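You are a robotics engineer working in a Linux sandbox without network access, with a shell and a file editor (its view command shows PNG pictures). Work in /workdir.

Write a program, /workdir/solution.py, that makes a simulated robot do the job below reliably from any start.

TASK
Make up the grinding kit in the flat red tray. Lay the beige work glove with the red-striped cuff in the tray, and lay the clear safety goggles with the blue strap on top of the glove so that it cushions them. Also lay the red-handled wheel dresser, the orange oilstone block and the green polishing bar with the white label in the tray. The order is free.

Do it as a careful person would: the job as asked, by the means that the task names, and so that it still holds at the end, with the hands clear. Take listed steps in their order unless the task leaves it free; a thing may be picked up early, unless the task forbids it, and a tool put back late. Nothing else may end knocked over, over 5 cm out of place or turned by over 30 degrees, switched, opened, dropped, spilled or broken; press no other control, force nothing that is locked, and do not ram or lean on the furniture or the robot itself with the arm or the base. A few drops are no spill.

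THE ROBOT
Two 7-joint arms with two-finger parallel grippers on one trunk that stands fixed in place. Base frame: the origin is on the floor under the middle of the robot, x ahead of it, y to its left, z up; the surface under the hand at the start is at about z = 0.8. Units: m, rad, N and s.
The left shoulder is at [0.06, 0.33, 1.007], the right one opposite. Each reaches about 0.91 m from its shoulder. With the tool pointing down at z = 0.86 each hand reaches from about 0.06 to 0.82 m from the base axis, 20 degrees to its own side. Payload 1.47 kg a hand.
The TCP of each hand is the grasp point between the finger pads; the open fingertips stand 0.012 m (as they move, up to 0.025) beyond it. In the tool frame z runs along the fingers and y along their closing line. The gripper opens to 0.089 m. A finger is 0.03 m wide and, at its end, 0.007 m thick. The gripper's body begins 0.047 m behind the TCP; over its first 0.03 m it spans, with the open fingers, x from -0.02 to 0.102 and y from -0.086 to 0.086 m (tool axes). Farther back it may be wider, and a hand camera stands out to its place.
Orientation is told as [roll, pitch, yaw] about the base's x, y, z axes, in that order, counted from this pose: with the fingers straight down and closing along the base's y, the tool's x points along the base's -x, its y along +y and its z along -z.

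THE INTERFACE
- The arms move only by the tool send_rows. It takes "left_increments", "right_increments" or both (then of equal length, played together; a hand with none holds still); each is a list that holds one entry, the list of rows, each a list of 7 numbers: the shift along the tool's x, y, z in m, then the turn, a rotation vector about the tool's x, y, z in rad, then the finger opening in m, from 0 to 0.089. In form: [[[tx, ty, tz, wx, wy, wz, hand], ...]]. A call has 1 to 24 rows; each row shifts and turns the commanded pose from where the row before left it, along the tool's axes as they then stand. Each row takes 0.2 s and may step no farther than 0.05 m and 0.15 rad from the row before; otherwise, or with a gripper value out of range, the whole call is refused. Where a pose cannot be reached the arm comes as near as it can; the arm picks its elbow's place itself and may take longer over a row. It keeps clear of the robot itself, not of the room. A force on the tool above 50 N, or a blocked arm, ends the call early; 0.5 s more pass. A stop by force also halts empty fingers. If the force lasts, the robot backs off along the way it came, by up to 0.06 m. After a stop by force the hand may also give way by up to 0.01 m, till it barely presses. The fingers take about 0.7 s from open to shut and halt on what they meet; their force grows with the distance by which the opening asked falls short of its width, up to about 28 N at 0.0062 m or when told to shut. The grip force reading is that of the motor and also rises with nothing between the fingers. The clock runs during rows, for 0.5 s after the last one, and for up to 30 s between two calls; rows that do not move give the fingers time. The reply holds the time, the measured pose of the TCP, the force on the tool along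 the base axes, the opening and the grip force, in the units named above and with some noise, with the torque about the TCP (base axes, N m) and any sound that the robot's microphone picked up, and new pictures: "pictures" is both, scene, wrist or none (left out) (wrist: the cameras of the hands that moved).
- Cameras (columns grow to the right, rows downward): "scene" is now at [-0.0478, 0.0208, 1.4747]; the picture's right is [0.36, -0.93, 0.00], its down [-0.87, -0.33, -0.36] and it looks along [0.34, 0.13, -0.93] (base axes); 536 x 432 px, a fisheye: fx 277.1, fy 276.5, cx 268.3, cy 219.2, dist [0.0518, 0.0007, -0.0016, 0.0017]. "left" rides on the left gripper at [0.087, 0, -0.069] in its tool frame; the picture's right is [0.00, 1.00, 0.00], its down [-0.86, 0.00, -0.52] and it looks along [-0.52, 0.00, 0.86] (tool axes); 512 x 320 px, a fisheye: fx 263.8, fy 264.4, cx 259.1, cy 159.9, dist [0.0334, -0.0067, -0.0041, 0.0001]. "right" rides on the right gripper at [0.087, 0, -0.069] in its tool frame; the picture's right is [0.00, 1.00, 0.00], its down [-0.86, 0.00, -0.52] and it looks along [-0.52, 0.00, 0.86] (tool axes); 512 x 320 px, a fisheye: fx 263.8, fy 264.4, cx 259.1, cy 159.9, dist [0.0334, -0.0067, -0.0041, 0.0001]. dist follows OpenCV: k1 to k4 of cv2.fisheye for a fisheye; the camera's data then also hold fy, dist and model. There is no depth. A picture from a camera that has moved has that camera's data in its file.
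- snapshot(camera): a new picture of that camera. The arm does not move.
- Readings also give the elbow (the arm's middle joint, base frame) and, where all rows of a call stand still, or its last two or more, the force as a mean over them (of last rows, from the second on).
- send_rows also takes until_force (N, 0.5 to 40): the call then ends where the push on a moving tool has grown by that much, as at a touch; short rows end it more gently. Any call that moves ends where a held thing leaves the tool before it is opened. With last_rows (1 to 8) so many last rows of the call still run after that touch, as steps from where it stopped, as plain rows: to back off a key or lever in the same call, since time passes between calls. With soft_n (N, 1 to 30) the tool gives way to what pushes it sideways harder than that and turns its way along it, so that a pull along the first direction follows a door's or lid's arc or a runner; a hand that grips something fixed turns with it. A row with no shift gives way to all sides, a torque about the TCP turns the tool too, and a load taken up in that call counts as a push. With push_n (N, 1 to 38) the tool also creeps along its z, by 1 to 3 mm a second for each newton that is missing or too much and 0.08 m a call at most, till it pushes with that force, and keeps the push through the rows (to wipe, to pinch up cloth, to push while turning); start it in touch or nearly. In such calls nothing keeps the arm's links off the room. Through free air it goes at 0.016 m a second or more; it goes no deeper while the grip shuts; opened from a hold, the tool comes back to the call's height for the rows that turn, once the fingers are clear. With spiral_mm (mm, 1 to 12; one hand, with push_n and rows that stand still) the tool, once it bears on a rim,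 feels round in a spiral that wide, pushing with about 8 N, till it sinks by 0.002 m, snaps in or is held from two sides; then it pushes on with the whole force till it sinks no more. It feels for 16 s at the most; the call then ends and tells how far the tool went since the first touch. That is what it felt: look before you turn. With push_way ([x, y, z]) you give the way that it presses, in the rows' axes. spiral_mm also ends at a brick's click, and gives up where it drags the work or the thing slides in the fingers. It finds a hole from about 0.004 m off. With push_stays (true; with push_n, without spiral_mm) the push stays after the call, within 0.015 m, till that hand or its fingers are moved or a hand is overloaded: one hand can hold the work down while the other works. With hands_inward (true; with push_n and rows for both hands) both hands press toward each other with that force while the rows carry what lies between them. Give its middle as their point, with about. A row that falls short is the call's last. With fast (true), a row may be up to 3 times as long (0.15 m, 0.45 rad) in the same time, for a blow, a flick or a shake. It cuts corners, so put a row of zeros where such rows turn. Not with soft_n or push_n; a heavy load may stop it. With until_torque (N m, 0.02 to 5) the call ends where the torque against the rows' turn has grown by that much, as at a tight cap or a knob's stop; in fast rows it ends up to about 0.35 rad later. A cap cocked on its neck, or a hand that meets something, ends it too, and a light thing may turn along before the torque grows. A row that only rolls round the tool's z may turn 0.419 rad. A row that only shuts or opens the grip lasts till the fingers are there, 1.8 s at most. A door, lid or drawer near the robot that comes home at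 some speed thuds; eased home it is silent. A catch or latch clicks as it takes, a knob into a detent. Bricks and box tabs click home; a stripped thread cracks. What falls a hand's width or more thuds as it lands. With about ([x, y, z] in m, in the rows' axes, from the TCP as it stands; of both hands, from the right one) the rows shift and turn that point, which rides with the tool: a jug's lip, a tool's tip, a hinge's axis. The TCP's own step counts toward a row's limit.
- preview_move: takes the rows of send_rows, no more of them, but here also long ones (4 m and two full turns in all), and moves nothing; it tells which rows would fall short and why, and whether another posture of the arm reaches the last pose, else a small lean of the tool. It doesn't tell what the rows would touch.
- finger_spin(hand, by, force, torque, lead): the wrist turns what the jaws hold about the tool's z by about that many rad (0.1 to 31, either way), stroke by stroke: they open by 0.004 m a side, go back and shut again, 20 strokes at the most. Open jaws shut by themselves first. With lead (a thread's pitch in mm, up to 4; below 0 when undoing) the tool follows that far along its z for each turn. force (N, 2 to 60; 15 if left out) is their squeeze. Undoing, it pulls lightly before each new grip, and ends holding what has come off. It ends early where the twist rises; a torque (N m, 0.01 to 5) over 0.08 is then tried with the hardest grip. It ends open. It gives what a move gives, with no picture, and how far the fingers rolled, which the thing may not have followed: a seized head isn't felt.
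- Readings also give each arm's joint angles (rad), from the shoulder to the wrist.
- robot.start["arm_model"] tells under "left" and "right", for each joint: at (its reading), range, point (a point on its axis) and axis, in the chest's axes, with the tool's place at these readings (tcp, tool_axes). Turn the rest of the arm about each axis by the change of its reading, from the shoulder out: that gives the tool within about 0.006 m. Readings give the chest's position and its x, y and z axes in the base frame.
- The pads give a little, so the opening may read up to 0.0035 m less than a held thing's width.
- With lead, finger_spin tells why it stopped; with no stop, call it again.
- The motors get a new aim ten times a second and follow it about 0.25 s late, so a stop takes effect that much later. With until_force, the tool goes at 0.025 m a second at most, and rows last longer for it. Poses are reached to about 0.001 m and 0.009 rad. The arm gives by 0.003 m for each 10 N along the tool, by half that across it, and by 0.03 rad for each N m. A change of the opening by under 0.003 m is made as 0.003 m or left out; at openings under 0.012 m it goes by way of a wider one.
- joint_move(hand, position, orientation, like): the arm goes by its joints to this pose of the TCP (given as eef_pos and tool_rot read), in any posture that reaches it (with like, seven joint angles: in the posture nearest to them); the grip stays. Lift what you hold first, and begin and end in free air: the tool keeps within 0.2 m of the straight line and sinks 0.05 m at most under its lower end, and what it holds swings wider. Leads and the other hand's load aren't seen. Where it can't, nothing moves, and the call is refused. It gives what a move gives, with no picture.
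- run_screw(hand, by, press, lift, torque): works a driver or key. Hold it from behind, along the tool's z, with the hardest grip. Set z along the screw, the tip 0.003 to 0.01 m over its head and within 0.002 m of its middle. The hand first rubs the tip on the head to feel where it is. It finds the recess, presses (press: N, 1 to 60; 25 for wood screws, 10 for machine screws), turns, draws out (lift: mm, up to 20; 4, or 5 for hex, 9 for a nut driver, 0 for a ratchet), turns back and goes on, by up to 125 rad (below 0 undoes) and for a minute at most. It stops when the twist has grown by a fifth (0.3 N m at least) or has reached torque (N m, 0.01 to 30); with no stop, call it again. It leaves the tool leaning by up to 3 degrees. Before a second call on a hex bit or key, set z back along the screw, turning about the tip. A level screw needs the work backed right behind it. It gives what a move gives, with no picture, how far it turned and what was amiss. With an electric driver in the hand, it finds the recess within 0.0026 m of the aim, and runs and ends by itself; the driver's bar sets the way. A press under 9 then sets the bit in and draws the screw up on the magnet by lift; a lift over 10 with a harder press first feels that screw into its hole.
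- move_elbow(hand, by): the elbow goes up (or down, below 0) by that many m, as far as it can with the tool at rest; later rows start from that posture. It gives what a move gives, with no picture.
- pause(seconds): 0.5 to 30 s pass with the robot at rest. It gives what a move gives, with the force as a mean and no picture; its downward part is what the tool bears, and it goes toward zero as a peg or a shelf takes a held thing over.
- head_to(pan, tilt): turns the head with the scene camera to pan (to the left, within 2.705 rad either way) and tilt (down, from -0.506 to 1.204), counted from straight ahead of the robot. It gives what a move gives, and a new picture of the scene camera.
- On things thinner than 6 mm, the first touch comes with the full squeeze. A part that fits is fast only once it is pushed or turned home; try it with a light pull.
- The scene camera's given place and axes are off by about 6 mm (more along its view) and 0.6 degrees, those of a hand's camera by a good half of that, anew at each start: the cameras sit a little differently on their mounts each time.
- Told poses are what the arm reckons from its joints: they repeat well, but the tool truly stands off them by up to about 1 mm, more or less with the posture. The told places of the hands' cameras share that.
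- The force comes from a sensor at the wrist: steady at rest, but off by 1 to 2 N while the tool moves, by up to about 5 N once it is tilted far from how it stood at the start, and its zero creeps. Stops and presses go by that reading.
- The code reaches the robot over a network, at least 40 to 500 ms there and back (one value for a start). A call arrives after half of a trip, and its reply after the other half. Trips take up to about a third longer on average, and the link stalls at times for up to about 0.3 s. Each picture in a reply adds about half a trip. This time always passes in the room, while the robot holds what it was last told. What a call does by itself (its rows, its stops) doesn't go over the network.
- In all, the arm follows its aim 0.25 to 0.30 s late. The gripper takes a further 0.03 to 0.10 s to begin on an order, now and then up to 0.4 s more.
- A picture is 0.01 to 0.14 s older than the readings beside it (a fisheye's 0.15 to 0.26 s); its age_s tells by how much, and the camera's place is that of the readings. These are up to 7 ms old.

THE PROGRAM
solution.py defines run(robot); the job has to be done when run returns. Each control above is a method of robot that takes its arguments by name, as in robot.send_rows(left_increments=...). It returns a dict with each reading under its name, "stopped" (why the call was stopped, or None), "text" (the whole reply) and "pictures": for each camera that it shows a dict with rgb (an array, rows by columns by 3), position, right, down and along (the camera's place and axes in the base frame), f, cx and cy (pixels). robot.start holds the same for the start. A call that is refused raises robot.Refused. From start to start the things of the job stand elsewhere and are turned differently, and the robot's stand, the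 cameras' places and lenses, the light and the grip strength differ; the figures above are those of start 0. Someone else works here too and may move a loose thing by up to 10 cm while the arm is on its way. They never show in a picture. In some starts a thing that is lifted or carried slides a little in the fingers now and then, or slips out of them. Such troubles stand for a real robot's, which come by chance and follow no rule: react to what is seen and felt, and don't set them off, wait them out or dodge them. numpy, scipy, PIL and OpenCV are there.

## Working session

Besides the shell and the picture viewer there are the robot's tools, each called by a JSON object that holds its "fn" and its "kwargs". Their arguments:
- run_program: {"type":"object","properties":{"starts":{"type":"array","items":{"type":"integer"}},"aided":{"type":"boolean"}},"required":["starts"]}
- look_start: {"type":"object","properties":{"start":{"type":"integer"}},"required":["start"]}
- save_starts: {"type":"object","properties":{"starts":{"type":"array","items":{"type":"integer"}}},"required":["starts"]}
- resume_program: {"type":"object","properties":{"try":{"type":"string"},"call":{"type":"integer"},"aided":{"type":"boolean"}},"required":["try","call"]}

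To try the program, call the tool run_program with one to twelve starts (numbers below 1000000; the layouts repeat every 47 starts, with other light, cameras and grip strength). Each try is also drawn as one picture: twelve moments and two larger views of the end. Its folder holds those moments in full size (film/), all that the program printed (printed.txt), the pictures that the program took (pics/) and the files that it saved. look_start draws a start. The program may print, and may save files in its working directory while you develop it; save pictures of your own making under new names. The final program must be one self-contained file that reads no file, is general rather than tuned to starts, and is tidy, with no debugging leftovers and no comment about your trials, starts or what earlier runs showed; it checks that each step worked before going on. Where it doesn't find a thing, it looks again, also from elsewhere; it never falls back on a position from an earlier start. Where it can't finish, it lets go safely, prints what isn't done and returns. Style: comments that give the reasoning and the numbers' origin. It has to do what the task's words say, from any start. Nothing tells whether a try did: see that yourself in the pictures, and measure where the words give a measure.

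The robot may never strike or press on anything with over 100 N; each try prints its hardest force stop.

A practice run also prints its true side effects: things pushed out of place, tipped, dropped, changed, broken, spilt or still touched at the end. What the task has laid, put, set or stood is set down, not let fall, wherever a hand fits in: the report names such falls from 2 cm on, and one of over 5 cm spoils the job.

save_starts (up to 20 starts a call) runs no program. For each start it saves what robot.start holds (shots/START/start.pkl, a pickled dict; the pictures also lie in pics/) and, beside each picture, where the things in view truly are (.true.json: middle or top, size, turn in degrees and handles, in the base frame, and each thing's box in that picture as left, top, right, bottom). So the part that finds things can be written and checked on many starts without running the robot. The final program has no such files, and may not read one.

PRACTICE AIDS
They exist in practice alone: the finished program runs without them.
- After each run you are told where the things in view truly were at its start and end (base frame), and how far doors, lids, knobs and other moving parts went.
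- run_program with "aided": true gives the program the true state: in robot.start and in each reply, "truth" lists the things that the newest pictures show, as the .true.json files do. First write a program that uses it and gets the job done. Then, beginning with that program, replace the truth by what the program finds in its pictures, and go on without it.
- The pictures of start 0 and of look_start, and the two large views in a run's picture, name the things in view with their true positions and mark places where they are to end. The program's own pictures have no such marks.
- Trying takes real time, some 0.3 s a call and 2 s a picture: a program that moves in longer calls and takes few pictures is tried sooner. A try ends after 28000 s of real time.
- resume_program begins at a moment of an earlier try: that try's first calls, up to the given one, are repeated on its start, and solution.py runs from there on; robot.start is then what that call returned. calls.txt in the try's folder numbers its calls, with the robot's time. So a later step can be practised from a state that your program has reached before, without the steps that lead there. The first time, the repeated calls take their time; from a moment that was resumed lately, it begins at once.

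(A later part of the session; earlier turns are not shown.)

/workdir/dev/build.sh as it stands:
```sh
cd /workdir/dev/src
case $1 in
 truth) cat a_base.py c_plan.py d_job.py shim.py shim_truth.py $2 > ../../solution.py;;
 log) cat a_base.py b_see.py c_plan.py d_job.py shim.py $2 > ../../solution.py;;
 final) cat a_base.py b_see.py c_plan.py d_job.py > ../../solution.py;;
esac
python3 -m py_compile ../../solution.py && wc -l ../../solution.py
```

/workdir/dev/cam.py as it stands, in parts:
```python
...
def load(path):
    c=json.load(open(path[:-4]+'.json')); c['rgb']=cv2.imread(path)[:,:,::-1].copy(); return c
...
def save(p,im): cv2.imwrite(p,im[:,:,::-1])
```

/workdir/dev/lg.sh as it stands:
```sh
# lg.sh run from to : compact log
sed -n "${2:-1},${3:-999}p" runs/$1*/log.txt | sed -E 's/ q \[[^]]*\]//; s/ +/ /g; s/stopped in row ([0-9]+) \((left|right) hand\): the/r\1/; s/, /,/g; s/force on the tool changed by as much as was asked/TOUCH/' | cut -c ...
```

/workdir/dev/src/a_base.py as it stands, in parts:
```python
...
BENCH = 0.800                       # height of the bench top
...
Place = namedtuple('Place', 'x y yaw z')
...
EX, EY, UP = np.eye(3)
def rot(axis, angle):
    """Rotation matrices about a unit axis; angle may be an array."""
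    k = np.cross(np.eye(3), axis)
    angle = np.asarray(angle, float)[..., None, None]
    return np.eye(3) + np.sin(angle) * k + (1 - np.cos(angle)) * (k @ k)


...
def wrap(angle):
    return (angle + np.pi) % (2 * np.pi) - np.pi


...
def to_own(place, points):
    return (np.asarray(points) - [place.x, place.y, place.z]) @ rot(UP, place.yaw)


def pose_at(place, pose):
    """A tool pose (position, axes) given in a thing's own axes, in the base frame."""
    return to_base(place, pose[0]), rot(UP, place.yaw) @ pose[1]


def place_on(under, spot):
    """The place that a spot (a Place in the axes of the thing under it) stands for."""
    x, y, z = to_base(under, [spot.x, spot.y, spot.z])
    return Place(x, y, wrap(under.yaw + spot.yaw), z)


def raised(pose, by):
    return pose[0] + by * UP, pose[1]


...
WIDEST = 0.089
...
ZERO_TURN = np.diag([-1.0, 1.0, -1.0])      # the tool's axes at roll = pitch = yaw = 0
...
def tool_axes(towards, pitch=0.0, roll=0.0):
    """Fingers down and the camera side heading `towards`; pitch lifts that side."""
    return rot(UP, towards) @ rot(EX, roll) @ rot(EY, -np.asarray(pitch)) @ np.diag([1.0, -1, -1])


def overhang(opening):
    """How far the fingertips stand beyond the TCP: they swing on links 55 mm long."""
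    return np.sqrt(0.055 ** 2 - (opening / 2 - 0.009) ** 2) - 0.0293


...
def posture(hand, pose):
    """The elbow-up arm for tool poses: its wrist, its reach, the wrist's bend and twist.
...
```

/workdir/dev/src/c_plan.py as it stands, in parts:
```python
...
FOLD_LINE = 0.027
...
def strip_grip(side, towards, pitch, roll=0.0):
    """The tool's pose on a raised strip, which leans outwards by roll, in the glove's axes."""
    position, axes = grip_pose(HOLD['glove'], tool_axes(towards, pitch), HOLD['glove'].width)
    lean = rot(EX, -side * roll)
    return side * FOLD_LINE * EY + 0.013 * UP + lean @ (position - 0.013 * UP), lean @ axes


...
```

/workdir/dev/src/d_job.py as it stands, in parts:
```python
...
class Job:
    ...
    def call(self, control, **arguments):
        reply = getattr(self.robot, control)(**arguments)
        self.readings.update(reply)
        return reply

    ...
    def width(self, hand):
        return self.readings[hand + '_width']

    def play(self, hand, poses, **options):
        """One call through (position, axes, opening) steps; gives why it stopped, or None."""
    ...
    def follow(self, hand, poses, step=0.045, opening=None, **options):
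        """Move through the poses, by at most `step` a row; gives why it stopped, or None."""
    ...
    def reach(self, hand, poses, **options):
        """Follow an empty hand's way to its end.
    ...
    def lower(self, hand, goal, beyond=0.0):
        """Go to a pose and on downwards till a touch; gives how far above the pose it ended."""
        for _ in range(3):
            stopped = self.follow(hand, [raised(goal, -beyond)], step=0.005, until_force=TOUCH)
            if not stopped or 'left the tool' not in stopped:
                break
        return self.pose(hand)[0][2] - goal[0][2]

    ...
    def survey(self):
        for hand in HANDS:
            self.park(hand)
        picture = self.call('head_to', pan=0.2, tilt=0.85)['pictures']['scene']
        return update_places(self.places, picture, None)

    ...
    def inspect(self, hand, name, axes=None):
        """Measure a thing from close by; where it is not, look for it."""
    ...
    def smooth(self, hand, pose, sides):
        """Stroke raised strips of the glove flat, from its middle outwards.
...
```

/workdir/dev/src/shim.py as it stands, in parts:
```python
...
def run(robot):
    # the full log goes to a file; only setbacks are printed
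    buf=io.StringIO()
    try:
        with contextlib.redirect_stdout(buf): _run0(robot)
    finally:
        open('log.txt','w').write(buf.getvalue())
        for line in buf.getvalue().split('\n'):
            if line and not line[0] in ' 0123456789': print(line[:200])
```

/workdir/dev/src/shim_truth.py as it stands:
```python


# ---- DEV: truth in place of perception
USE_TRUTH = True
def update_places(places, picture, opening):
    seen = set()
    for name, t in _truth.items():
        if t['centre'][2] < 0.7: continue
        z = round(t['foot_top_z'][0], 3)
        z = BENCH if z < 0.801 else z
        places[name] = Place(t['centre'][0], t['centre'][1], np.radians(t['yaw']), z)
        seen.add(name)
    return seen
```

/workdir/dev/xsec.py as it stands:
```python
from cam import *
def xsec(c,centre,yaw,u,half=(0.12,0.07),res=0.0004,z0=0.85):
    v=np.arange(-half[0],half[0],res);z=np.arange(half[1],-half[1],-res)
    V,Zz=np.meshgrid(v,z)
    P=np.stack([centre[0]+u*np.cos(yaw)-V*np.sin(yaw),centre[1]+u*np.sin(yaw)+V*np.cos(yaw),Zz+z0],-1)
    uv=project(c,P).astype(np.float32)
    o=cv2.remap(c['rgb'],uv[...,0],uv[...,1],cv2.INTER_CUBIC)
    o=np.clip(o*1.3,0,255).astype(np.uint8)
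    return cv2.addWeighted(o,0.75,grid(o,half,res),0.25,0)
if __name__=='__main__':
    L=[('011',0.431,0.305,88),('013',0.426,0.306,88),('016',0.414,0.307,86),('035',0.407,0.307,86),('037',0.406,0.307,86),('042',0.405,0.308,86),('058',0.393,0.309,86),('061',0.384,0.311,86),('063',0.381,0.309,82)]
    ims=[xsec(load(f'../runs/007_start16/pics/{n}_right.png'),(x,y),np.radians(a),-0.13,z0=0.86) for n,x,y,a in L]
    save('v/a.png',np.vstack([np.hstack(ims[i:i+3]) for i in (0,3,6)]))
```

View /workdir/dev/v/a.png

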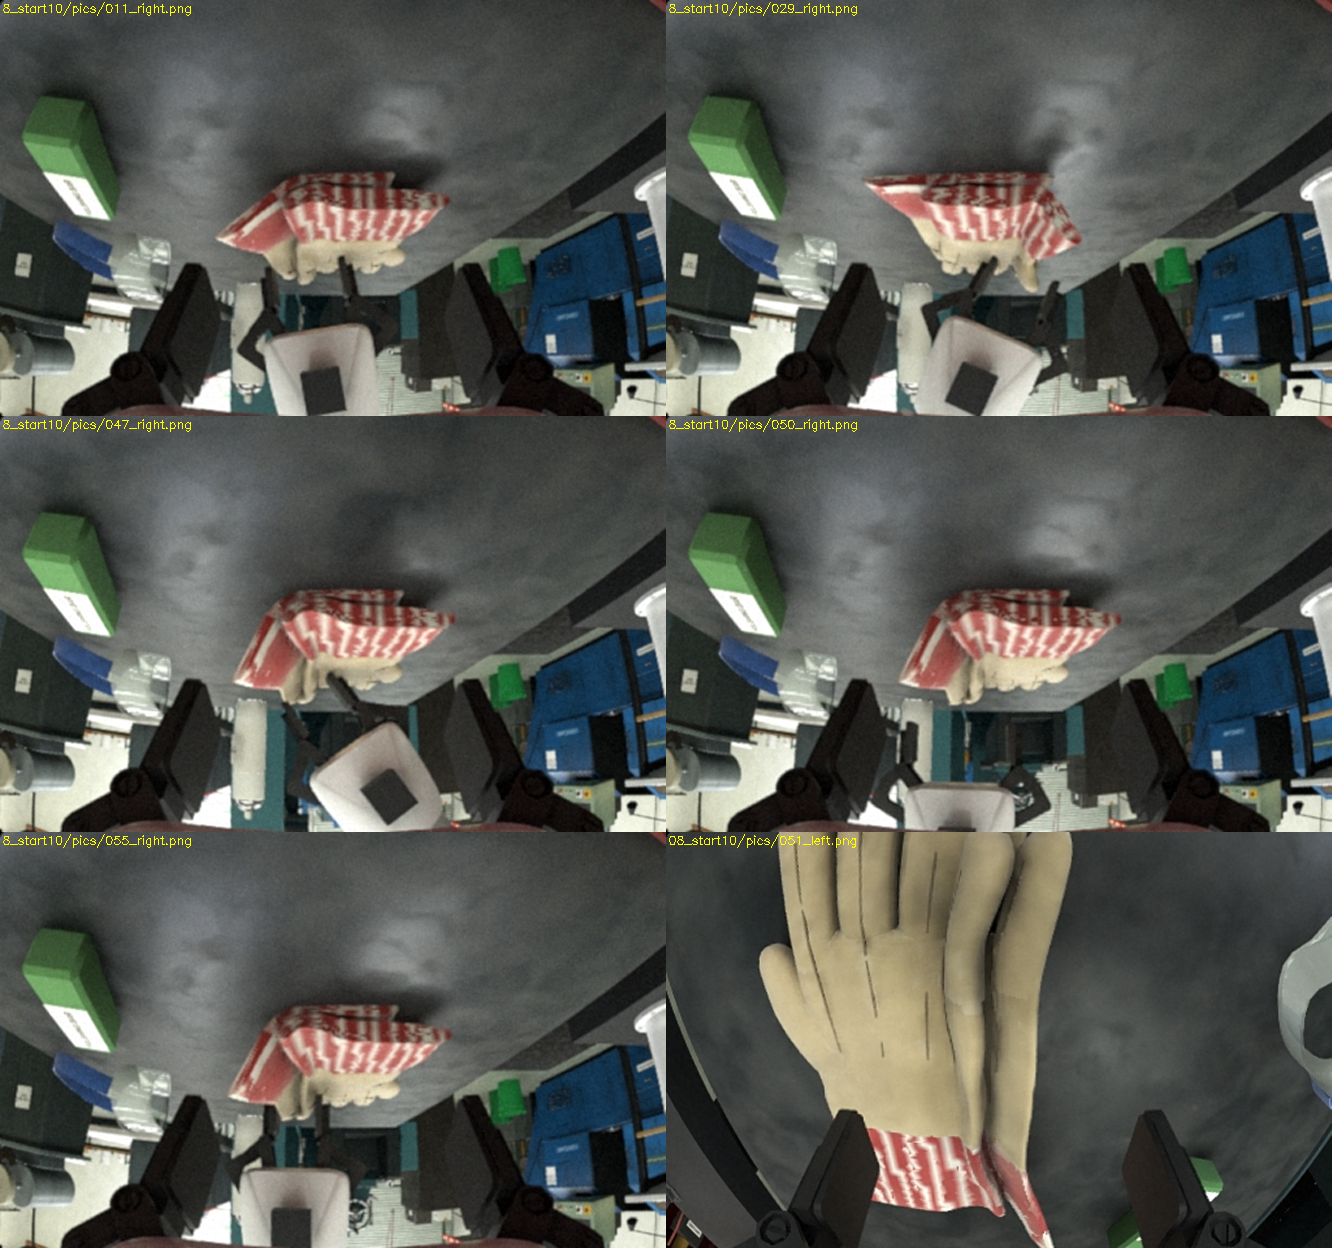

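```bash
cd /workdir; cat > dev/x1.py <<'E'


def gt(job):
    t=[t for t in job.readings['truth'] if t['name']=='work gloves'][0]
    return Place(*t['centre'][:2],np.radians(t['yaw']),BENCH),t
def fold2(side,towards,edge,slide,end,squeeze=0.002):
    out,x_axis=side*EY,np.cos(towards)*EX
    def pose(tip,inner):
        opening=np.linalg.norm(tip-inner); along=np.cross(x_axis,tip-inner)/opening; along*=-np.sign(along[2])
        return ((tip+inner)/2-overhang(opening)*along,np.stack([x_axis,np.cross(along,x_axis),along],1),opening)
    outer=(edge+0.010)*out+0.006*UP; inner=outer-0.0857*out+0.020*UP
    first=pose(outer,inner)
    outer=outer-0.016*out; inner=inner-0.016*out
    r=np.hypot(edge-FOLD_LINE,0.007); line=outer-(edge-FOLD_LINE)*out+0.007*UP
    closing=[pose(outer-by*out,inner) for by in (0,0,0,0,0.004,0.004)]
    angles=np.linspace(-0.15,end,int((end+0.15)/0.1)+1)
    rolling=[pose(line-(0.004-squeeze+slide*np.clip(a+0.15,0,1))*out+(r-squeeze)*(np.cos(a)*out+np.sin(a)*UP),inner) for a in angles]
    return first,closing,rolling,line-(0.004-squeeze+slide)*out
def _run(robot):
    job=Job(robot); job.survey(); h='left'
    job.inspect(h,'glove')
    for slide,end,push in ((0.004,1.2,8),(0.004,1.45,8),(0.0,1.45,8),(0.008,1.45,8),(0.004,1.45,14),(0.004,1.0,8)):
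      for side,edge in ((-1,0.075),(1,0.080)):
        g,_=gt(job); job.places['glove']=g
        towards=0 if abs(posture(h,pose_at(g,(np.zeros(3),tool_axes(0))))[3])<np.pi/2 else np.pi
        first,closing,rolling,line=fold2(side,towards,edge,slide,end)
        def rep(tag):
            p,t=gt(job); o=to_own(g,[p.x,p.y,BENCH])
            return '%s in %.0f top %.0f F %s w %.1f|'%(tag,-side*o[1]*1000,(t['foot_top_z'][1]-0.8)*1000,np.round(job.readings[h+'_force']).astype(int).tolist(),job.width(h)*1000)
        s=pose_at(g,first)
        job.reach(h,[raised(s,0.035)],opening=first[2]); 
        dz=job.lower(h,s,beyond=0.008)
        s2=pose_at(g,closing[0])
        job.reach(h,[raised(s,dz+0.004),raised(s2,dz+0.004),raised(s2,dz+0.001)],step=0.004); L=[rep('side')]
        job.play(h,closing,push_n=push); L.append(rep('sq'))
        st=job.play(h,rolling,push_n=push); L.append(rep('roll')+(st[:18] if st else ''))
        position,axes=job.pose(h); out=rot(UP,g.yaw)@(side*EY)
        job.reach(h,[(position+0.003*out+0.012*UP,axes)],step=0.004); L.append(rep('off'))
        pick=strip_grip(side,towards,0); at=pose_at(g,(pick[0]+(line[1]-side*FOLD_LINE)*EY,pick[1]))
        job.reach(h,[raised(at,0.033)],step=0.01,opening=WIDEST); L.append(rep('up'))
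        if gt(job)[1]['foot_top_z'][1]>0.83:
            job.places['glove']=place_on(g,Place(0,-side*0.015,0,0)); job.smooth(h,pick,[side]); L.append(rep('flat'))
        print('>',side,slide,end,push,' '.join(L),'dyaw %.0f'%np.degrees(wrap(gt(job)[0].yaw-g.yaw)))
_run0=_run
E
sed -i "s/print(line\[:200\])/print(line[:330])/" dev/src/shim.py; bash dev/build.sh truth ../x1.py
```

```text
1077 ../../solution.py
```

{"fn": "run_program", "kwargs": {"starts": [10], "aided": true}}

```text
start 10: the program ran to its end; ended at 226 s after 96 calls; force stops 1, the hardest at 50 N; side effects: none; picture: runs/013_start10/film.png
truly, at the start (base frame, m): work gloves middle [0.539, 0.402, 0.813], turned 94.0 degrees; tray top [0.612, -0.069, 0.802], turned 176.0 degrees; safety goggles middle [0.818, 0.453, 0.837], turned -119.0 degrees; wheel dresser middle [0.604, -0.298, 0.812], turned 170.0 degrees; oilstone middle [0.81, -0.323, 0.81], turned 170.0 degrees; polishing bar middle [0.715, 0.236, 0.815], turned -110.0 degrees; red tray middle [0.612, -0.069, 0.812], turned 176.0 degrees
truly, at the end (base frame, m): work gloves middle [0.542, 0.39, 0.813], turned 63.0 degrees; tray top [0.612, -0.069, 0.802], turned 176.0 degrees; safety goggles middle [0.818, 0.453, 0.837], turned -119.0 degrees; wheel dresser middle [0.604, -0.298, 0.812], turned 170.0 degrees; oilstone middle [0.81, -0.323, 0.81], turned 170.0 degrees; polishing bar middle [0.715, 0.236, 0.815], turned -110.0 degrees; spindle oil aerosol can middle [0.685, 0.77, 0.92], turned 60.0 degrees
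.3| off in 26 top 26 F [0, 0, -1] w 56.7| up in 26 top 26 F [0, 0, 0] w 88.9| dyaw -3
> 1 0.004 1.2 8 side in 3 top 26 F [0, 0, 0] w 88.9| sq in 9 top 26 F [-1, 0, 5] w 85.5| roll in 22 top 68 F [-1, 1, 14] w 59.5| off in 17 top 26 F [0, 0, 1] w 56.7| up in 17 top 26 F [0, 0, 0] w 88.9| dyaw -2
> -1 0.004 1.45 8 side in 3 top 26 F [0, 0, 0] w 88.9| sq in 5 top 26 F [3, 0, 6] w 86.1| roll in 29 top 69 F [6, -1, 13] w 51.5| off in 25 top 26 F [0, 0, -1] w 49.7| up in 30 top 26 F [0, 0, 0] w 88.9| dyaw -1
> 1 0.004 1.45 8 side in 6 top 26 F [0, 0, 0] w 88.9| sq in 13 top 26 F [-4, 0, 8] w 84.8| roll in 26 top 68 F [-2, 2, 17] w 52.8| off in 30 top 26 F [0, 1, 1] w 49.9| up in 32 top 26 F [0, 0, 0] w 88.9| dyaw -4
> -1 0.0 1.45 8 side in 2 top 26 F [1, 0, 1] w 88.9| sq in 5 top 26 F [3, 0, 7] w 85.5| roll in 23 top 64 F [0, -1, 2] w 53.3|stopped in row 15  off in 21 top 26 F [0, 0, -1] w 52.8| up in 21 top 26 F [0, 0, 0] w 88.9| dyaw -2
> 1 0.0 1.45 8 side in 5 top 26 F [0, 0, 0] w 88.9| sq in 10 top 26 F [-4, 1, 9] w 86.1| roll in 18 top 66 F [0, 1, 6] w 53.3|stopped in row 15  off in 17 top 26 F [0, 1, 1] w 52.5| up in 17 top 26 F [0, 0, 0] w 88.4| dyaw -3
> -1 0.008 1.45 8 side in 6 top 26 F [1, 0, 0] w 88.9| sq in 7 top 27 F [2, 0, 7] w 87.1| roll in 26 top 70 F [4, -1, 16] w 49.7| off in 31 top 26 F [0, 0, -1] w 47.3| up in 31 top 26 F [0, 0, 0] w 88.4| dyaw -2
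> 1 0.008 1.45 8 side in 1 top 26 F [-1, 0, 0] w 88.9| sq in 5 top 26 F [-3, 0, 6] w 86.3| roll in 22 top 68 F [-4, 1, 23] w 47.3| off in 24 top 26 F [0, 1, 0] w 48.9| up in 35 top 26 F [0, 0, 0] w 88.9| dyaw -4
> -1 0.004 1.45 14 side in 6 top 26 F [1, 0, 0] w 88.9| sq in 6 top 26 F [4, -2, 11] w 88.4| roll in 15 top 54 F [-1, 0, 2] w 59.5|stopped in row 12  off in 22 top 26 F [-1, 0, -1] w 49.7| up in 22 top 26 F [0, 0, 0] w 88.9| dyaw -2
> 1 0.004 1.45 14 side in 2 top 26 F [0, 0, -1] w 88.9| sq in 9 top 26 F [-2, 1, 9] w 85.5| roll in 27 top 67 F [-1, 0, 6] w 49.9|stopped in row 15  off in 29 top 26 F [1, 0, 1] w 48.4| up in 47 top 26 F [0, 0, 0] w 88.4| dyaw -3
> -1 0.004 1.0 8 side in 6 top 26 F [1, 0, 0] w 88.9| sq in 7 top 27 F [2, -2, 7] w 86.3| roll in 18 top 67 F [2, -1, 9] w 62.9| off in 30 top 26 F [-1, 0, -1] w 62.4| up in 30 top 26 F [0, 0, 0] w 88.9| dyaw -2
> 1 0.004 1.0 8 side in 3 top 26 F [-1, 0, 0] w 88.9| sq in 8 top 26 F [-2, 1, 6] w 85.5| roll in 16 top 67 F [-1, 0, 2] w 62.9|stopped in row 11  off in 17 top 26 F [0, 0, 0] w 62.4| up in 17 top 26 F [0, 0, 0] w 88.9| dyaw -3
```

```bash
cd /workdir; grep -n -B3 -A2 "50 N\|above" runs/013_start10/log.txt | sed -E 's/ +/ /g' | cut -c1-260; bash dev/lg.sh 013 20 36 200
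```

```text
77- 69 163.5 l lower<_run<run n9 u3.0 p [0.5738, 0.3789, 0.8273] r [-0.23, 0.0, -1.87] F [0.0, -0.1, 1.2] w 0.0889 q [-0.7, 0.6, 0.8, 1.8, -0.5, 1.2, 1.6] STOP stopped in row 9 (left hand): the force on the tool changed by as much as was asked; the commanded p
78- 70 165.9 l reach<_run<run n8 p [0.5584, 0.3837, 0.8282] r [-0.23, -0.0, -1.87] F [0.7, 0.0, 0.4] w 0.0889 q [-0.8, 0.6, 0.8, 1.8, -0.5, 1.2, 1.5] 
79- 71 168.2 l _run<run<<module> n5 p14 p [0.5584, 0.3833, 0.8275] r [-0.24, 0.0, -1.87] F [3.8, -1.7, 10.8] w 0.0884 q [-0.7, 0.6, 0.8, 1.8, -0.5, 1.2, 1.5] 
80: 72 171.3 l _run<run<<module> n15 p14 p [0.5412, 0.3901, 0.857] r [0.36, -0.0, -1.87] F [-1.1, -0.5, 2.5] w 0.0595 q [-1.4, 0.2, 1.3, 2.5, -0.1, 0.3, 1.1] STOP stopped in row 12 (left hand): the force on the tool passed its limit at 50 N (the readings are f
81- 73 173.1 l reach<_run<run n4 p [0.5435, 0.3894, 0.8679] r [0.36, -0.0, -1.87] F [-0.7, -0.2, -1.0] w 0.0497 q [-1.5, 0.2, 1.3, 2.4, -0.0, 0.3, 1.1] 
82- 74 174.6 l reach<_run<run n3 p [0.544, 0.388, 0.8877] r [0.0, 0.0, -1.87] F [-0.3, -0.2, -0.4] w 0.0889 q [-1.1, 0.3, 1.0, 2.1, -0.3, 0.9, 1.4] 
 19 47.0 l reach<_run<run n4 p [0.5134,0.4028,0.864] r [-0.67,0.0,-1.56] F [-0.8,0.9,1.7] w 0.0564 STOP r4 held thing left the tool; the commanded pose is now the measured one
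 20 48.3 l reach<_run<run n2 p [0.5155,0.4034,0.8703] r [-0.66,0.0,-1.56] F [-0.1,0.4,0.6] w 0.0567 
 21 50.1 l reach<_run<run n5 p [0.4975,0.4016,0.888] r [0.0,0.0,-1.55] F [0.0,0.2,-0.3] w 0.0889 
> 1 0.004 1.2 8 side in 3 top 26 F [0,0,0] w 88.9| sq in 9 top 26 F [-1,0,5] w 85.5| roll in 22 top 68 F [-1,1,14] w 59.5| off in 17 top 26 F [0,0,1] w 56.7| up in 17 top 26 F [0,0,0] w 88.9| dyaw -2
 22 51.5 l reach<_run<run n2 p [0.5756,0.4005,0.8638] r [-0.23,0.0,-1.59] F [0.1,0.3,-0.1] w 0.0889 
 23 54.2 l lower<_run<run n9 u3.0 p [0.5748,0.4021,0.8271] r [-0.23,0.0,-1.59] F [0.1,0.4,1.1] w 0.0889 STOP r9 TOUCH; the commanded pose now li
 24 56.5 l reach<_run<run n7 p [0.5594,0.4009,0.8288] r [-0.22,0.0,-1.59] F [0.5,0.5,0.5] w 0.0889 
 25 58.3 l _run<run<<module> n5 p8 p [0.5589,0.4008,0.8286] r [-0.24,0.0,-1.59] F [2.7,-0.1,6.3] w 0.0861 
 26 62.1 l _run<run<<module> n15 p8 p [0.5234,0.4029,0.8537] r [0.75,0.0,-1.59] F [5.5,-0.6,12.8] w 0.0515 
 27 64.5 l reach<_run<run n4 p [0.5214,0.4024,0.8593] r [0.73,-0.01,-1.59] F [-0.4,-0.3,1.9] w 0.0499 STOP r4 held thing left the tool; the commanded pose is now the measured one
 28 66.0 l reach<_run<run n3 p [0.5266,0.4031,0.8647] r [0.75,-0.0,-1.59] F [-0.3,0.1,-1.1] w 0.0497 
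 29 68.0 l reach<_run<run n6 p [0.5445,0.4019,0.8892] r [0.0,0.0,-1.59] F [-0.2,-0.1,-0.1] w 0.0889 
> -1 0.004 1.45 8 side in 3 top 26 F [0,0,0] w 88.9| sq in 5 top 26 F [3,0,6] w 86.1| roll in 29 top 69 F [6,-1,13] w 51.5| off in 25 top 26 F [0,0,-1] w 49.7| up in 30 top 26 F [0,0,0] w 88.9| dyaw -
 30 69.6 l reach<_run<run n3 p [0.4492,0.4052,0.8636] r [0.23,0.0,-1.61] F [-0.3,-0.3,-0.7] w 0.0889 
 31 72.3 l lower<_run<run n9 u3.0 p [0.4503,0.4059,0.8274] r [0.23,0.0,-1.6] F [-1.0,-0.3,1.2] w 0.0889 STOP r9 TOUCH; the commanded pose now li
 32 74.6 l reach<_run<run n7 p [0.4661,0.4057,0.8289] r [0.23,-0.0,-1.61] F [-0.1,0.0,-0.4] w 0.0889 
 33 76.4 l _run<run<<module> n5 p8 p [0.4703,0.4056,0.8289] r [0.25,0.0,-1.61] F [-3.8,0.5,8.2] w 0.0848 
```

```bash
cd /workdir; python3 - <<'E'
s=open('dev/x1.py').read()
s=s[:s.index('def _run(robot)')]+'''def _run(robot):
    job=Job(robot); job.survey(); h='left'
    job.inspect(h,'glove')
    g,_=gt(job); ax=rot(UP,g.yaw)@EX
    Rr=rot(np.cross(-UP,ax),0.85)@np.stack([-ax,np.cross(-UP,-ax),-UP],1)
    job.call('joint_move',hand='right',position=(np.array([g.x,g.y,0.89])-0.21*ax).tolist(),orientation=Rotation.from_matrix(Rr@ZERO_TURN).as_euler('xyz').tolist(),like=[1,0.5,0,1.6,0,1,2.5])
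    job.call('snapshot',camera='right')
    for side,edge,slide,end,push in ((-1,0.075,0.002,1.45,6),(1,0.080,0.002,1.45,6)):
        g,_=gt(job); job.places['glove']=g
        towards=0
        first,closing,rolling,line=fold2(side,towards,edge,slide,end)
        def rep(tag):
            p,t=gt(job); o=to_own(g,[p.x,p.y,BENCH]); pos,R=job.pose(h); w=job.width(h)
            tips=[to_own(g,pos+R@[0,s*w/2,overhang(w)])[1:]*[side,1]*1000 for s in (-1,1)]
            print('>%s in %.0f z %s F %s w %.1f g %.1f'%(tag,-side*o[1]*1000,np.round((np.array(t['foot_top_z'])-0.8)*1000),np.round(job.readings[h+'_force'],1).tolist(),job.width(h)*1000,job.readings[h+'_grasp_force']),np.round(tips,1).tolist(),_n[0])
        s=pose_at(g,first)
        job.reach(h,[raised(s,0.035)],opening=first[2]); 
        dz=job.lower(h,s,beyond=0.008)
        s2=pose_at(g,closing[0])
        job.reach(h,[raised(s,dz+0.004),raised(s2,dz+0.004),raised(s2,dz+0.001)],step=0.004); rep('side')
        job.play(h,closing,push_n=push); rep('sq')
        for i in range(0,len(rolling)-1,2):
            part=rolling[i:i+3]
            st=job.play(h,part+[part[-1]]*2,push_n=push); rep('roll %d %s'%(i+2,(st or '')[:50]))
            if i>=6: job.call('snapshot',camera='right')
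        position,axes=job.pose(h); out=rot(UP,g.yaw)@(side*EY)
        job.reach(h,[(position+0.006*UP,axes)],step=0.004); rep('off'); job.call('snapshot',camera='right')
        job.reach(h,[(position+0.02*UP,axes)],step=0.004); rep('off')
        pick=strip_grip(side,towards,0); at=pose_at(g,(pick[0]+(line[1]-side*FOLD_LINE)*EY,pick[1]))
        job.reach(h,[raised(at,0.033)],step=0.01,opening=WIDEST); rep('up')
        if gt(job)[1]['foot_top_z'][1]>0.83:
            job.places['glove']=place_on(g,Place(0,-side*0.015,0,0)); job.smooth(h,pick,[side]); rep('flat')
_run0=_run
'''
open('dev/x2.py','w').write(s)
E
bash dev/build.sh truth ../x2.py
```

```text
1084 ../../solution.py
```

{"fn": "run_program", "kwargs": {"starts": [10], "aided": true}}

```text
start 10: the program ran to its end; ended at 81 s after 49 calls; force stops 0; side effects: none; picture: runs/014_start10/film.png
truly, at the start (base frame, m): work gloves middle [0.539, 0.402, 0.813], turned 94.0 degrees; tray top [0.612, -0.069, 0.802], turned 176.0 degrees; safety goggles middle [0.818, 0.453, 0.837], turned -119.0 degrees; wheel dresser middle [0.604, -0.298, 0.812], turned 170.0 degrees; oilstone middle [0.81, -0.323, 0.81], turned 170.0 degrees; polishing bar middle [0.715, 0.236, 0.815], turned -110.0 degrees; red tray middle [0.612, -0.069, 0.812], turned 176.0 degrees
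truly, at the end (base frame, m): work gloves middle [0.549, 0.401, 0.813], turned 91.0 degrees; tray top [0.612, -0.069, 0.802], turned 176.0 degrees; safety goggles middle [0.818, 0.453, 0.837], turned -119.0 degrees; wheel dresser middle [0.604, -0.298, 0.812], turned 170.0 degrees; polishing bar middle [0.715, 0.236, 0.815], turned -110.0 degrees; red tray middle [0.612, -0.069, 0.812], turned 176.0 degrees; spindle oil aerosol can middle [0.685, 0.77, 0.92], turned 60.0 degrees
>side in 4 z [ 0. 26.] F [-0.1, 0.3, 0.3] w 88.9 g 0.0 [[-17.4, 25.2], [69.1, 4.8]] 10
>sq in 4 z [ 0. 27.] F [2.0, 0.8, 6.0] w 86.1 g 9.7 [[-15.8, 25.2], [67.9, 5.0]] 11
>roll 2  in 5 z [-4. 38.] F [3.0, 0.8, 7.8] w 83.7 g 6.7 [[-15.4, 25.5], [67.7, 15.5]] 12
>roll 4  in 6 z [-7. 48.] F [2.1, -0.2, 8.8] w 81.6 g 5.9 [[-15.9, 25.1], [65.7, 24.7]] 13
>roll 6 stopped in row 4 (left hand): the held thing left  in 11 z [ 0. 26.] F [0.2, 0.0, -0.5] w 75.9 g 0.0 [[-14.5, 27.1], [61.0, 35.6]] 14
>roll 8  in 11 z [-1. 27.] F [-2.9, -0.3, 6.4] w 72.8 g 2.5 [[-14.0, 25.8], [56.8, 42.6]] 15
>roll 10  in 6 z [-1. 28.] F [-2.8, -0.1, 3.9] w 68.1 g 1.3 [[-13.8, 22.0], [49.9, 46.2]] 17
>roll 12  in 2 z [-1. 28.] F [-2.7, -0.4, 4.4] w 62.9 g 1.8 [[-12.5, 17.6], [42.9, 47.4]] 19
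>roll 14  in -1 z [-1. 28.] F [-2.1, -0.7, 3.0] w 56.7 g 0.7 [[-10.2, 14.0], [35.7, 47.2]] 21
>roll 16  in -3 z [ 0. 26.] F [-2.3, -0.3, 5.6] w 53.3 g 0.4 [[-7.7, 14.1], [33.1, 48.4]] 23
>off in -3 z [ 0. 26.] F [0.7, -0.6, 1.8] w 52.8 g 0.0 [[-6.3, 18.0], [34.0, 52.0]] 25
>off in -2 z [ 0. 26.] F [-0.1, 0.0, -1.1] w 51.5 g 0.0 [[-8.5, 32.9], [30.9, 66.0]] 27
>up in -2 z [ 0. 26.] F [0.3, 0.0, -0.2] w 88.9 g 0.1 [[-26.4, 75.9], [62.5, 75.8]] 28
>side in 5 z [ 0. 26.] F [-0.2, -0.1, -0.4] w 88.9 g 0.1 [[73.8, 6.3], [-12.8, 26.4]] 31
>sq in 10 z [ 0. 26.] F [-1.5, -0.3, 4.7] w 84.8 g 5.2 [[68.5, 4.6], [-13.8, 25.1]] 32
>roll 2  in 10 z [-6. 37.] F [-2.1, 0.1, 8.2] w 83.2 g 6.3 [[67.7, 15.3], [-14.9, 25.4]] 33
>roll 4  in 12 z [-11.  47.] F [-2.7, 0.3, 9.2] w 80.3 g 6.3 [[65.0, 26.0], [-15.3, 25.4]] 34
>roll 6  in 14 z [-16.  56.] F [-1.7, 0.3, 9.0] w 76.4 g 5.3 [[60.3, 36.8], [-15.3, 25.9]] 35
>roll 8  in 18 z [-20.  63.] F [-1.7, 0.5, 8.7] w 69.9 g 4.7 [[52.7, 45.7], [-14.4, 25.9]] 36
>roll 10 stopped in row 4 (left hand): the held thing left  in 21 z [-23.  67.] F [-0.7, 0.5, 2.5] w 65.3 g 0.1 [[45.0, 53.6], [-14.2, 26.1]] 38
>roll 12  in 12 z [ 0. 27.] F [0.9, 0.9, 4.3] w 61.1 g 0.2 [[37.9, 55.5], [-13.2, 21.9]] 40
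>roll 14  in 9 z [-1. 28.] F [2.0, 1.5, 4.3] w 56.4 g 0.8 [[29.9, 56.7], [-11.9, 18.8]] 42
>roll 16  in 9 z [ 0. 26.] F [1.2, 2.3, 6.9] w 52.5 g 0.1 [[26.0, 56.8], [-9.9, 18.6]] 44
>off in 8 z [ 0. 26.] F [-0.6, 1.4, 3.3] w 52.0 g 0.0 [[27.1, 61.0], [-8.1, 22.7]] 46
>off in 8 z [ 0. 26.] F [0.0, 1.1, 0.5] w 51.5 g 0.0 [[25.6, 75.2], [-9.5, 37.5]] 48
>up in 8 z [ 0. 26.] F [0.1, 0.7, 0.0] w 88.4 g 0.1 [[61.2, 75.5], [-27.2, 75.4]] 49
```

```bash
cd /workdir; cat > dev/xs.py <<'E'
import sys,glob,pickle; sys.path.insert(0,'dev')
from cam import *
from xsec import xsec
ims=[]
fs=sorted(glob.glob(f'runs/{sys.argv[1]}*/view_*_right.pkl'))
g=pickle.load(open(fs[0],'rb'))['truth']['glove']
for f in fs[int(sys.argv[2]):int(sys.argv[3])]:
    d=pickle.load(open(f,'rb'))
    im=xsec(d['picture'],g['centre'],np.radians(g['yaw']),float(sys.argv[4]),half=(0.11,0.075),res=0.0005,z0=0.855)
    cv2.putText(im,f[-18:-10],(200,290),0,0.5,(255,255,0)); ims.append(im)
while len(ims)%3: ims.append(ims[0]*0)
save('dev/v/a.png',np.vstack([np.hstack(ims[i:i+3]) for i in range(0,len(ims),3)]))
E
python3 dev/xs.py 014 1 13 -0.015
```

```text
(no output)
```

View /workdir/dev/v/a.png

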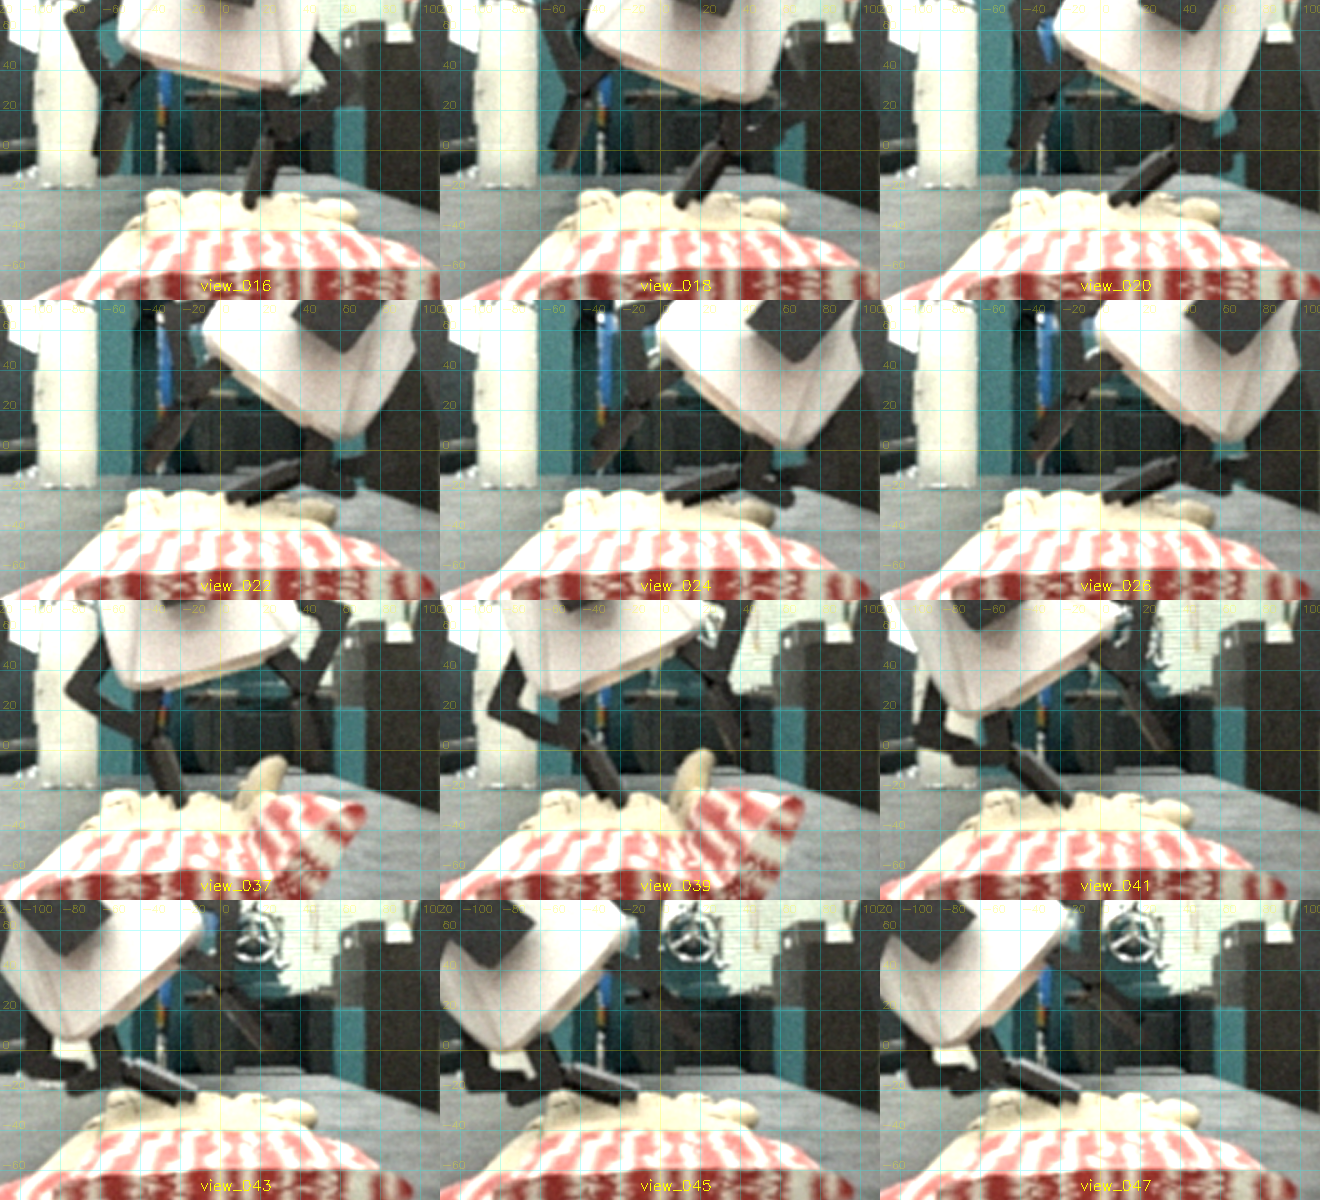

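```bash
cd /workdir; cat > dev/x3.py <<'E'


def gt(job):
    t=[t for t in job.readings['truth'] if t['name']=='work gloves'][0]
    return Place(*t['centre'][:2],np.radians(t['yaw']),BENCH),t
def fold3(side,towards,edge,slide,end,lean=0.3):
    out=side*EY; axes=rot(EX,-side*lean)@tool_axes(towards)
    s=np.sign(axes[:,1]@out); tip=axes@[0,s*WIDEST/2,overhang(WIDEST)]
    r=np.hypot(edge-FOLD_LINE,0.008); a0=-np.arcsin(0.008/r)
    pts=[(edge+0.010,0.005),(edge+0.003,0.005),(edge-0.004,0.005)]
    for k,a in enumerate(np.linspace(a0,end,14)[1:],1):
        pts.append((FOLD_LINE-0.004-slide*k/13+r*np.cos(a),0.013+r*np.sin(a)))
    return [(v*out+z*UP-tip,axes) for v,z in pts],FOLD_LINE-0.004-slide
def _run(robot):
    job=Job(robot); job.survey(); h='left'
    job.inspect(h,'glove')
    for slide,end in ((0.010,1.15),(0.010,1.35),(0.020,1.15),(0.020,1.0),(0.004,1.2)):
      for side,edge in ((-1,0.075),(1,0.080)):
        g,_=gt(job); job.places['glove']=g
        towards=0
        way,line=fold3(side,towards,edge,slide,end); way=[pose_at(g,p) for p in way]
        def rep(tag):
            p,t=gt(job); o=to_own(g,[p.x,p.y,BENCH])
            return '%s in %.0f z %.0f %.0f F %s|'%(tag,-side*o[1]*1000,*((np.array(t['foot_top_z'])-0.8)*1000),np.round(job.readings[h+'_force']).astype(int).tolist())
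        job.reach(h,[raised(way[0],0.06),raised(way[0],0.03)],opening=WIDEST); 
        dz=job.lower(h,way[0]); L=['dz %.1f'%(dz*1000)]
        st=job.follow(h,way[1:]); L.append(rep('roll')+(st[:38] if st else ''))
        position,axes=job.pose(h); out=rot(UP,g.yaw)@(side*EY)
        job.reach(h,[(position+0.003*out+0.012*UP,axes)],step=0.004); L.append(rep('off'))
        job.reach(h,[(position+0.035*out+0.012*UP,axes)],step=0.01); L.append(rep('out'))
        if gt(job)[1]['foot_top_z'][1]>0.83:
            job.reach(h,[(position+0.04*out-0.01*UP,axes),(position+0.10*out-0.01*UP,axes)],step=0.01); L.append(rep('flat'))
        print('>',side,slide,end,' '.join(L),'dyaw %.0f'%np.degrees(wrap(gt(job)[0].yaw-g.yaw)))
_run0=_run
E
bash dev/build.sh truth ../x3.py
```

```text
1067 ../../solution.py
```

{"fn": "run_program", "kwargs": {"starts": [10], "aided": true}}

```text
start 10: the program ran to its end; ended at 128 s after 55 calls; force stops 0; side effects: none; picture: runs/015_start10/film.png
truly, at the start (base frame, m): work gloves middle [0.539, 0.402, 0.813], turned 94.0 degrees; tray top [0.612, -0.069, 0.802], turned 176.0 degrees; safety goggles middle [0.818, 0.453, 0.837], turned -119.0 degrees; wheel dresser middle [0.604, -0.298, 0.812], turned 170.0 degrees; oilstone middle [0.81, -0.323, 0.81], turned 170.0 degrees; polishing bar middle [0.715, 0.236, 0.815], turned -110.0 degrees; red tray middle [0.612, -0.069, 0.812], turned 176.0 degrees
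truly, at the end (base frame, m): work gloves middle [0.535, 0.398, 0.813], turned 79.0 degrees; tray top [0.612, -0.069, 0.802], turned 176.0 degrees; safety goggles middle [0.818, 0.453, 0.837], turned -119.0 degrees; wheel dresser middle [0.604, -0.298, 0.812], turned 170.0 degrees; oilstone middle [0.81, -0.323, 0.81], turned 170.0 degrees; polishing bar middle [0.715, 0.236, 0.815], turned -110.0 degrees; spindle oil aerosol can middle [0.685, 0.77, 0.92], turned 60.0 degrees
> -1 0.01 1.15 dz 0.1 roll in 10 z 0 26 F [0, 0, 0]| off in 10 z 0 26 F [0, 0, 0]| out in 10 z 0 26 F [0, 0, 0]| dyaw -1
> 1 0.01 1.15 dz -0.1 roll in 8 z 0 26 F [0, 0, 0]| off in 8 z 0 26 F [0, 0, -1]| out in 8 z 0 26 F [0, 0, 0]| dyaw -2
> -1 0.01 1.35 dz -0.4 roll in 10 z 0 26 F [0, 0, 0]| off in 10 z 0 26 F [0, 0, 0]| out in 10 z 0 26 F [0, 0, 0]| dyaw -1
> 1 0.01 1.35 dz -0.4 roll in 9 z 0 26 F [0, 0, 0]| off in 9 z 0 26 F [0, 0, -1]| out in 9 z 0 26 F [0, 0, -1]| dyaw -1
> -1 0.02 1.15 dz 0.1 roll in 15 z 0 26 F [0, 0, 0]| off in 15 z 0 26 F [0, 0, 0]| out in 15 z 0 26 F [0, 0, 0]| dyaw -2
> 1 0.02 1.15 dz -0.2 roll in 19 z 0 26 F [0, 0, 0]| off in 19 z 0 26 F [0, 0, -1]| out in 19 z 0 26 F [0, 0, -1]| dyaw -3
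> -1 0.02 1.0 dz -0.5 roll in 18 z 0 26 F [0, 0, 0]| off in 18 z 0 26 F [0, 0, 0]| out in 18 z 0 26 F [0, 0, 0]| dyaw -2
> 1 0.02 1.0 dz -1.0 roll in 17 z 0 26 F [0, 0, -1]| off in 17 z 0 26 F [0, 0, -1]| out in 17 z 0 26 F [0, 0, -1]| dyaw -3
> -1 0.004 1.2 dz -1.3 roll in 5 z 0 26 F [0, 0, 0]| off in 5 z 0 26 F [0, 0, 0]| out in 5 z 0 26 F [0, 0, 0]| dyaw 0
> 1 0.004 1.2 dz 0.2 roll in 2 z 0 26 F [0, 0, -1]| off in 2 z 0 26 F [0, 0, -1]| out in 2 z 0 26 F [0, 0, -1]| dyaw 0
```

```bash
cd /workdir; cat > dev/x4.py <<'E'


def gt(job):
    t=[t for t in job.readings['truth'] if t['name']=='work gloves'][0]
    return Place(*t['centre'][:2],np.radians(t['yaw']),BENCH),t
def fold4(side,towards,edge,depth,s1,tt,s2,end):
    out=side*EY
    def pose(tip,lean,opening,sink=0):
        axes=rot(EX,-side*lean)@tool_axes(towards); s=np.sign(axes[:,1]@out)
        return tip[0]*out+(tip[1]-sink)*UP-axes@[0,s*opening/2,overhang(opening)],axes,opening
    def two(tip,inner,sink=0):
        inner=inner+[0,0.007*max(0,(tip[1]-inner[1])/0.075)]
        d=tip-inner; return tip,-np.arctan2(d[1],d[0]),np.hypot(*d),sink
    O=np.array([edge+0.010,0.006]); I=O+[-0.0857,0.020]
    first=pose(*two(O,I)); O=O-[0.016,0]; I=I-[0.016,0]; beside=pose(*two(O,I))
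    r=np.hypot(edge-FOLD_LINE,0.007); a0=-np.arcsin(0.007/r); H=O+[-(edge-FOLD_LINE)-0.004,0.007]
    way=[pose(*two(O,I,depth))]*2+[pose(*two(O-[0.004,0],I,depth))]*2
    n=int((tt-a0)/0.1)
    for k in range(1,n+1):
        a=a0+(tt-a0)*k/n; st=two(H-[s1*k/n,0]+r*np.array([np.cos(a),np.sin(a)]),I,depth); way.append(pose(*st))
    m=6
    for k in range(1,m+1):
        a=tt+(end-tt)*k/m
        way.append(pose(H-[s1+s2*k/m,0]+r*np.array([np.cos(a),np.sin(a)]),st[1]+0.08*k/m,st[2],depth*max(0,1-k/3)))
    return first,beside,way,H[0]-s1-s2
def _run(robot):
    job=Job(robot); job.survey(); h='left'
    job.inspect(h,'glove')
    for par in ((0.003,0.008,0.75,0.008,1.2),(0.003,0.004,0.75,0.005,1.2),(0.0045,0.008,0.75,0.008,1.2),(0.003,0.008,0.6,0.010,1.2),(0.003,0.008,0.9,0.005,1.3)):
      for side,edge in ((-1,0.075),(1,0.080)):
        g,_=gt(job); job.places['glove']=g
        towards=0
        first,beside,way,line=fold4(side,towards,edge,*par)
        def rep(tag):
            p,t=gt(job); o=to_own(g,[p.x,p.y,BENCH])
            return '%s in %.0f z %.0f %.0f F %s|'%(tag,-side*o[1]*1000,*((np.array(t['foot_top_z'])-0.8)*1000),np.round(job.readings[h+'_force']).astype(int).tolist())
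        s=pose_at(g,first)
        job.reach(h,[raised(s,0.06),raised(s,0.02)],opening=first[2]); 
        dz=job.lower(h,s,beyond=0.008); L=['dz %.1f'%(dz*1000)]
        s2=pose_at(g,beside)
        job.reach(h,[raised(s,dz+0.003),raised(s2,dz+0.003)],step=0.004)
        st=job.play(h,[job.pose(h)]+[(*raised(pose_at(g,p),dz),p[2]) for p in way]); L.append(rep('roll')+(st[:38] if st else ''))
        position,axes=job.pose(h); out=rot(UP,g.yaw)@(side*EY)
        job.reach(h,[(position+0.003*out+0.012*UP,axes)],step=0.004); L.append(rep('off'))
        pick=strip_grip(side,towards,0); at=pose_at(g,(pick[0]+(line-FOLD_LINE)*side*EY,pick[1]))
        job.reach(h,[raised(at,0.033)],step=0.01,opening=WIDEST); L.append(rep('up'))
        if gt(job)[1]['foot_top_z'][1]>0.83:
            job.reach(h,[raised(at,0.005),(at[0]+0.005*UP+0.075*out,at[1])],step=0.015); L.append(rep('flat'))
        print('>',side,par,' '.join(L),'dyaw %.0f'%np.degrees(wrap(gt(job)[0].yaw-g.yaw)))
_run0=_run
E
bash dev/build.sh truth ../x4.py
```

```text
1083 ../../solution.py
```

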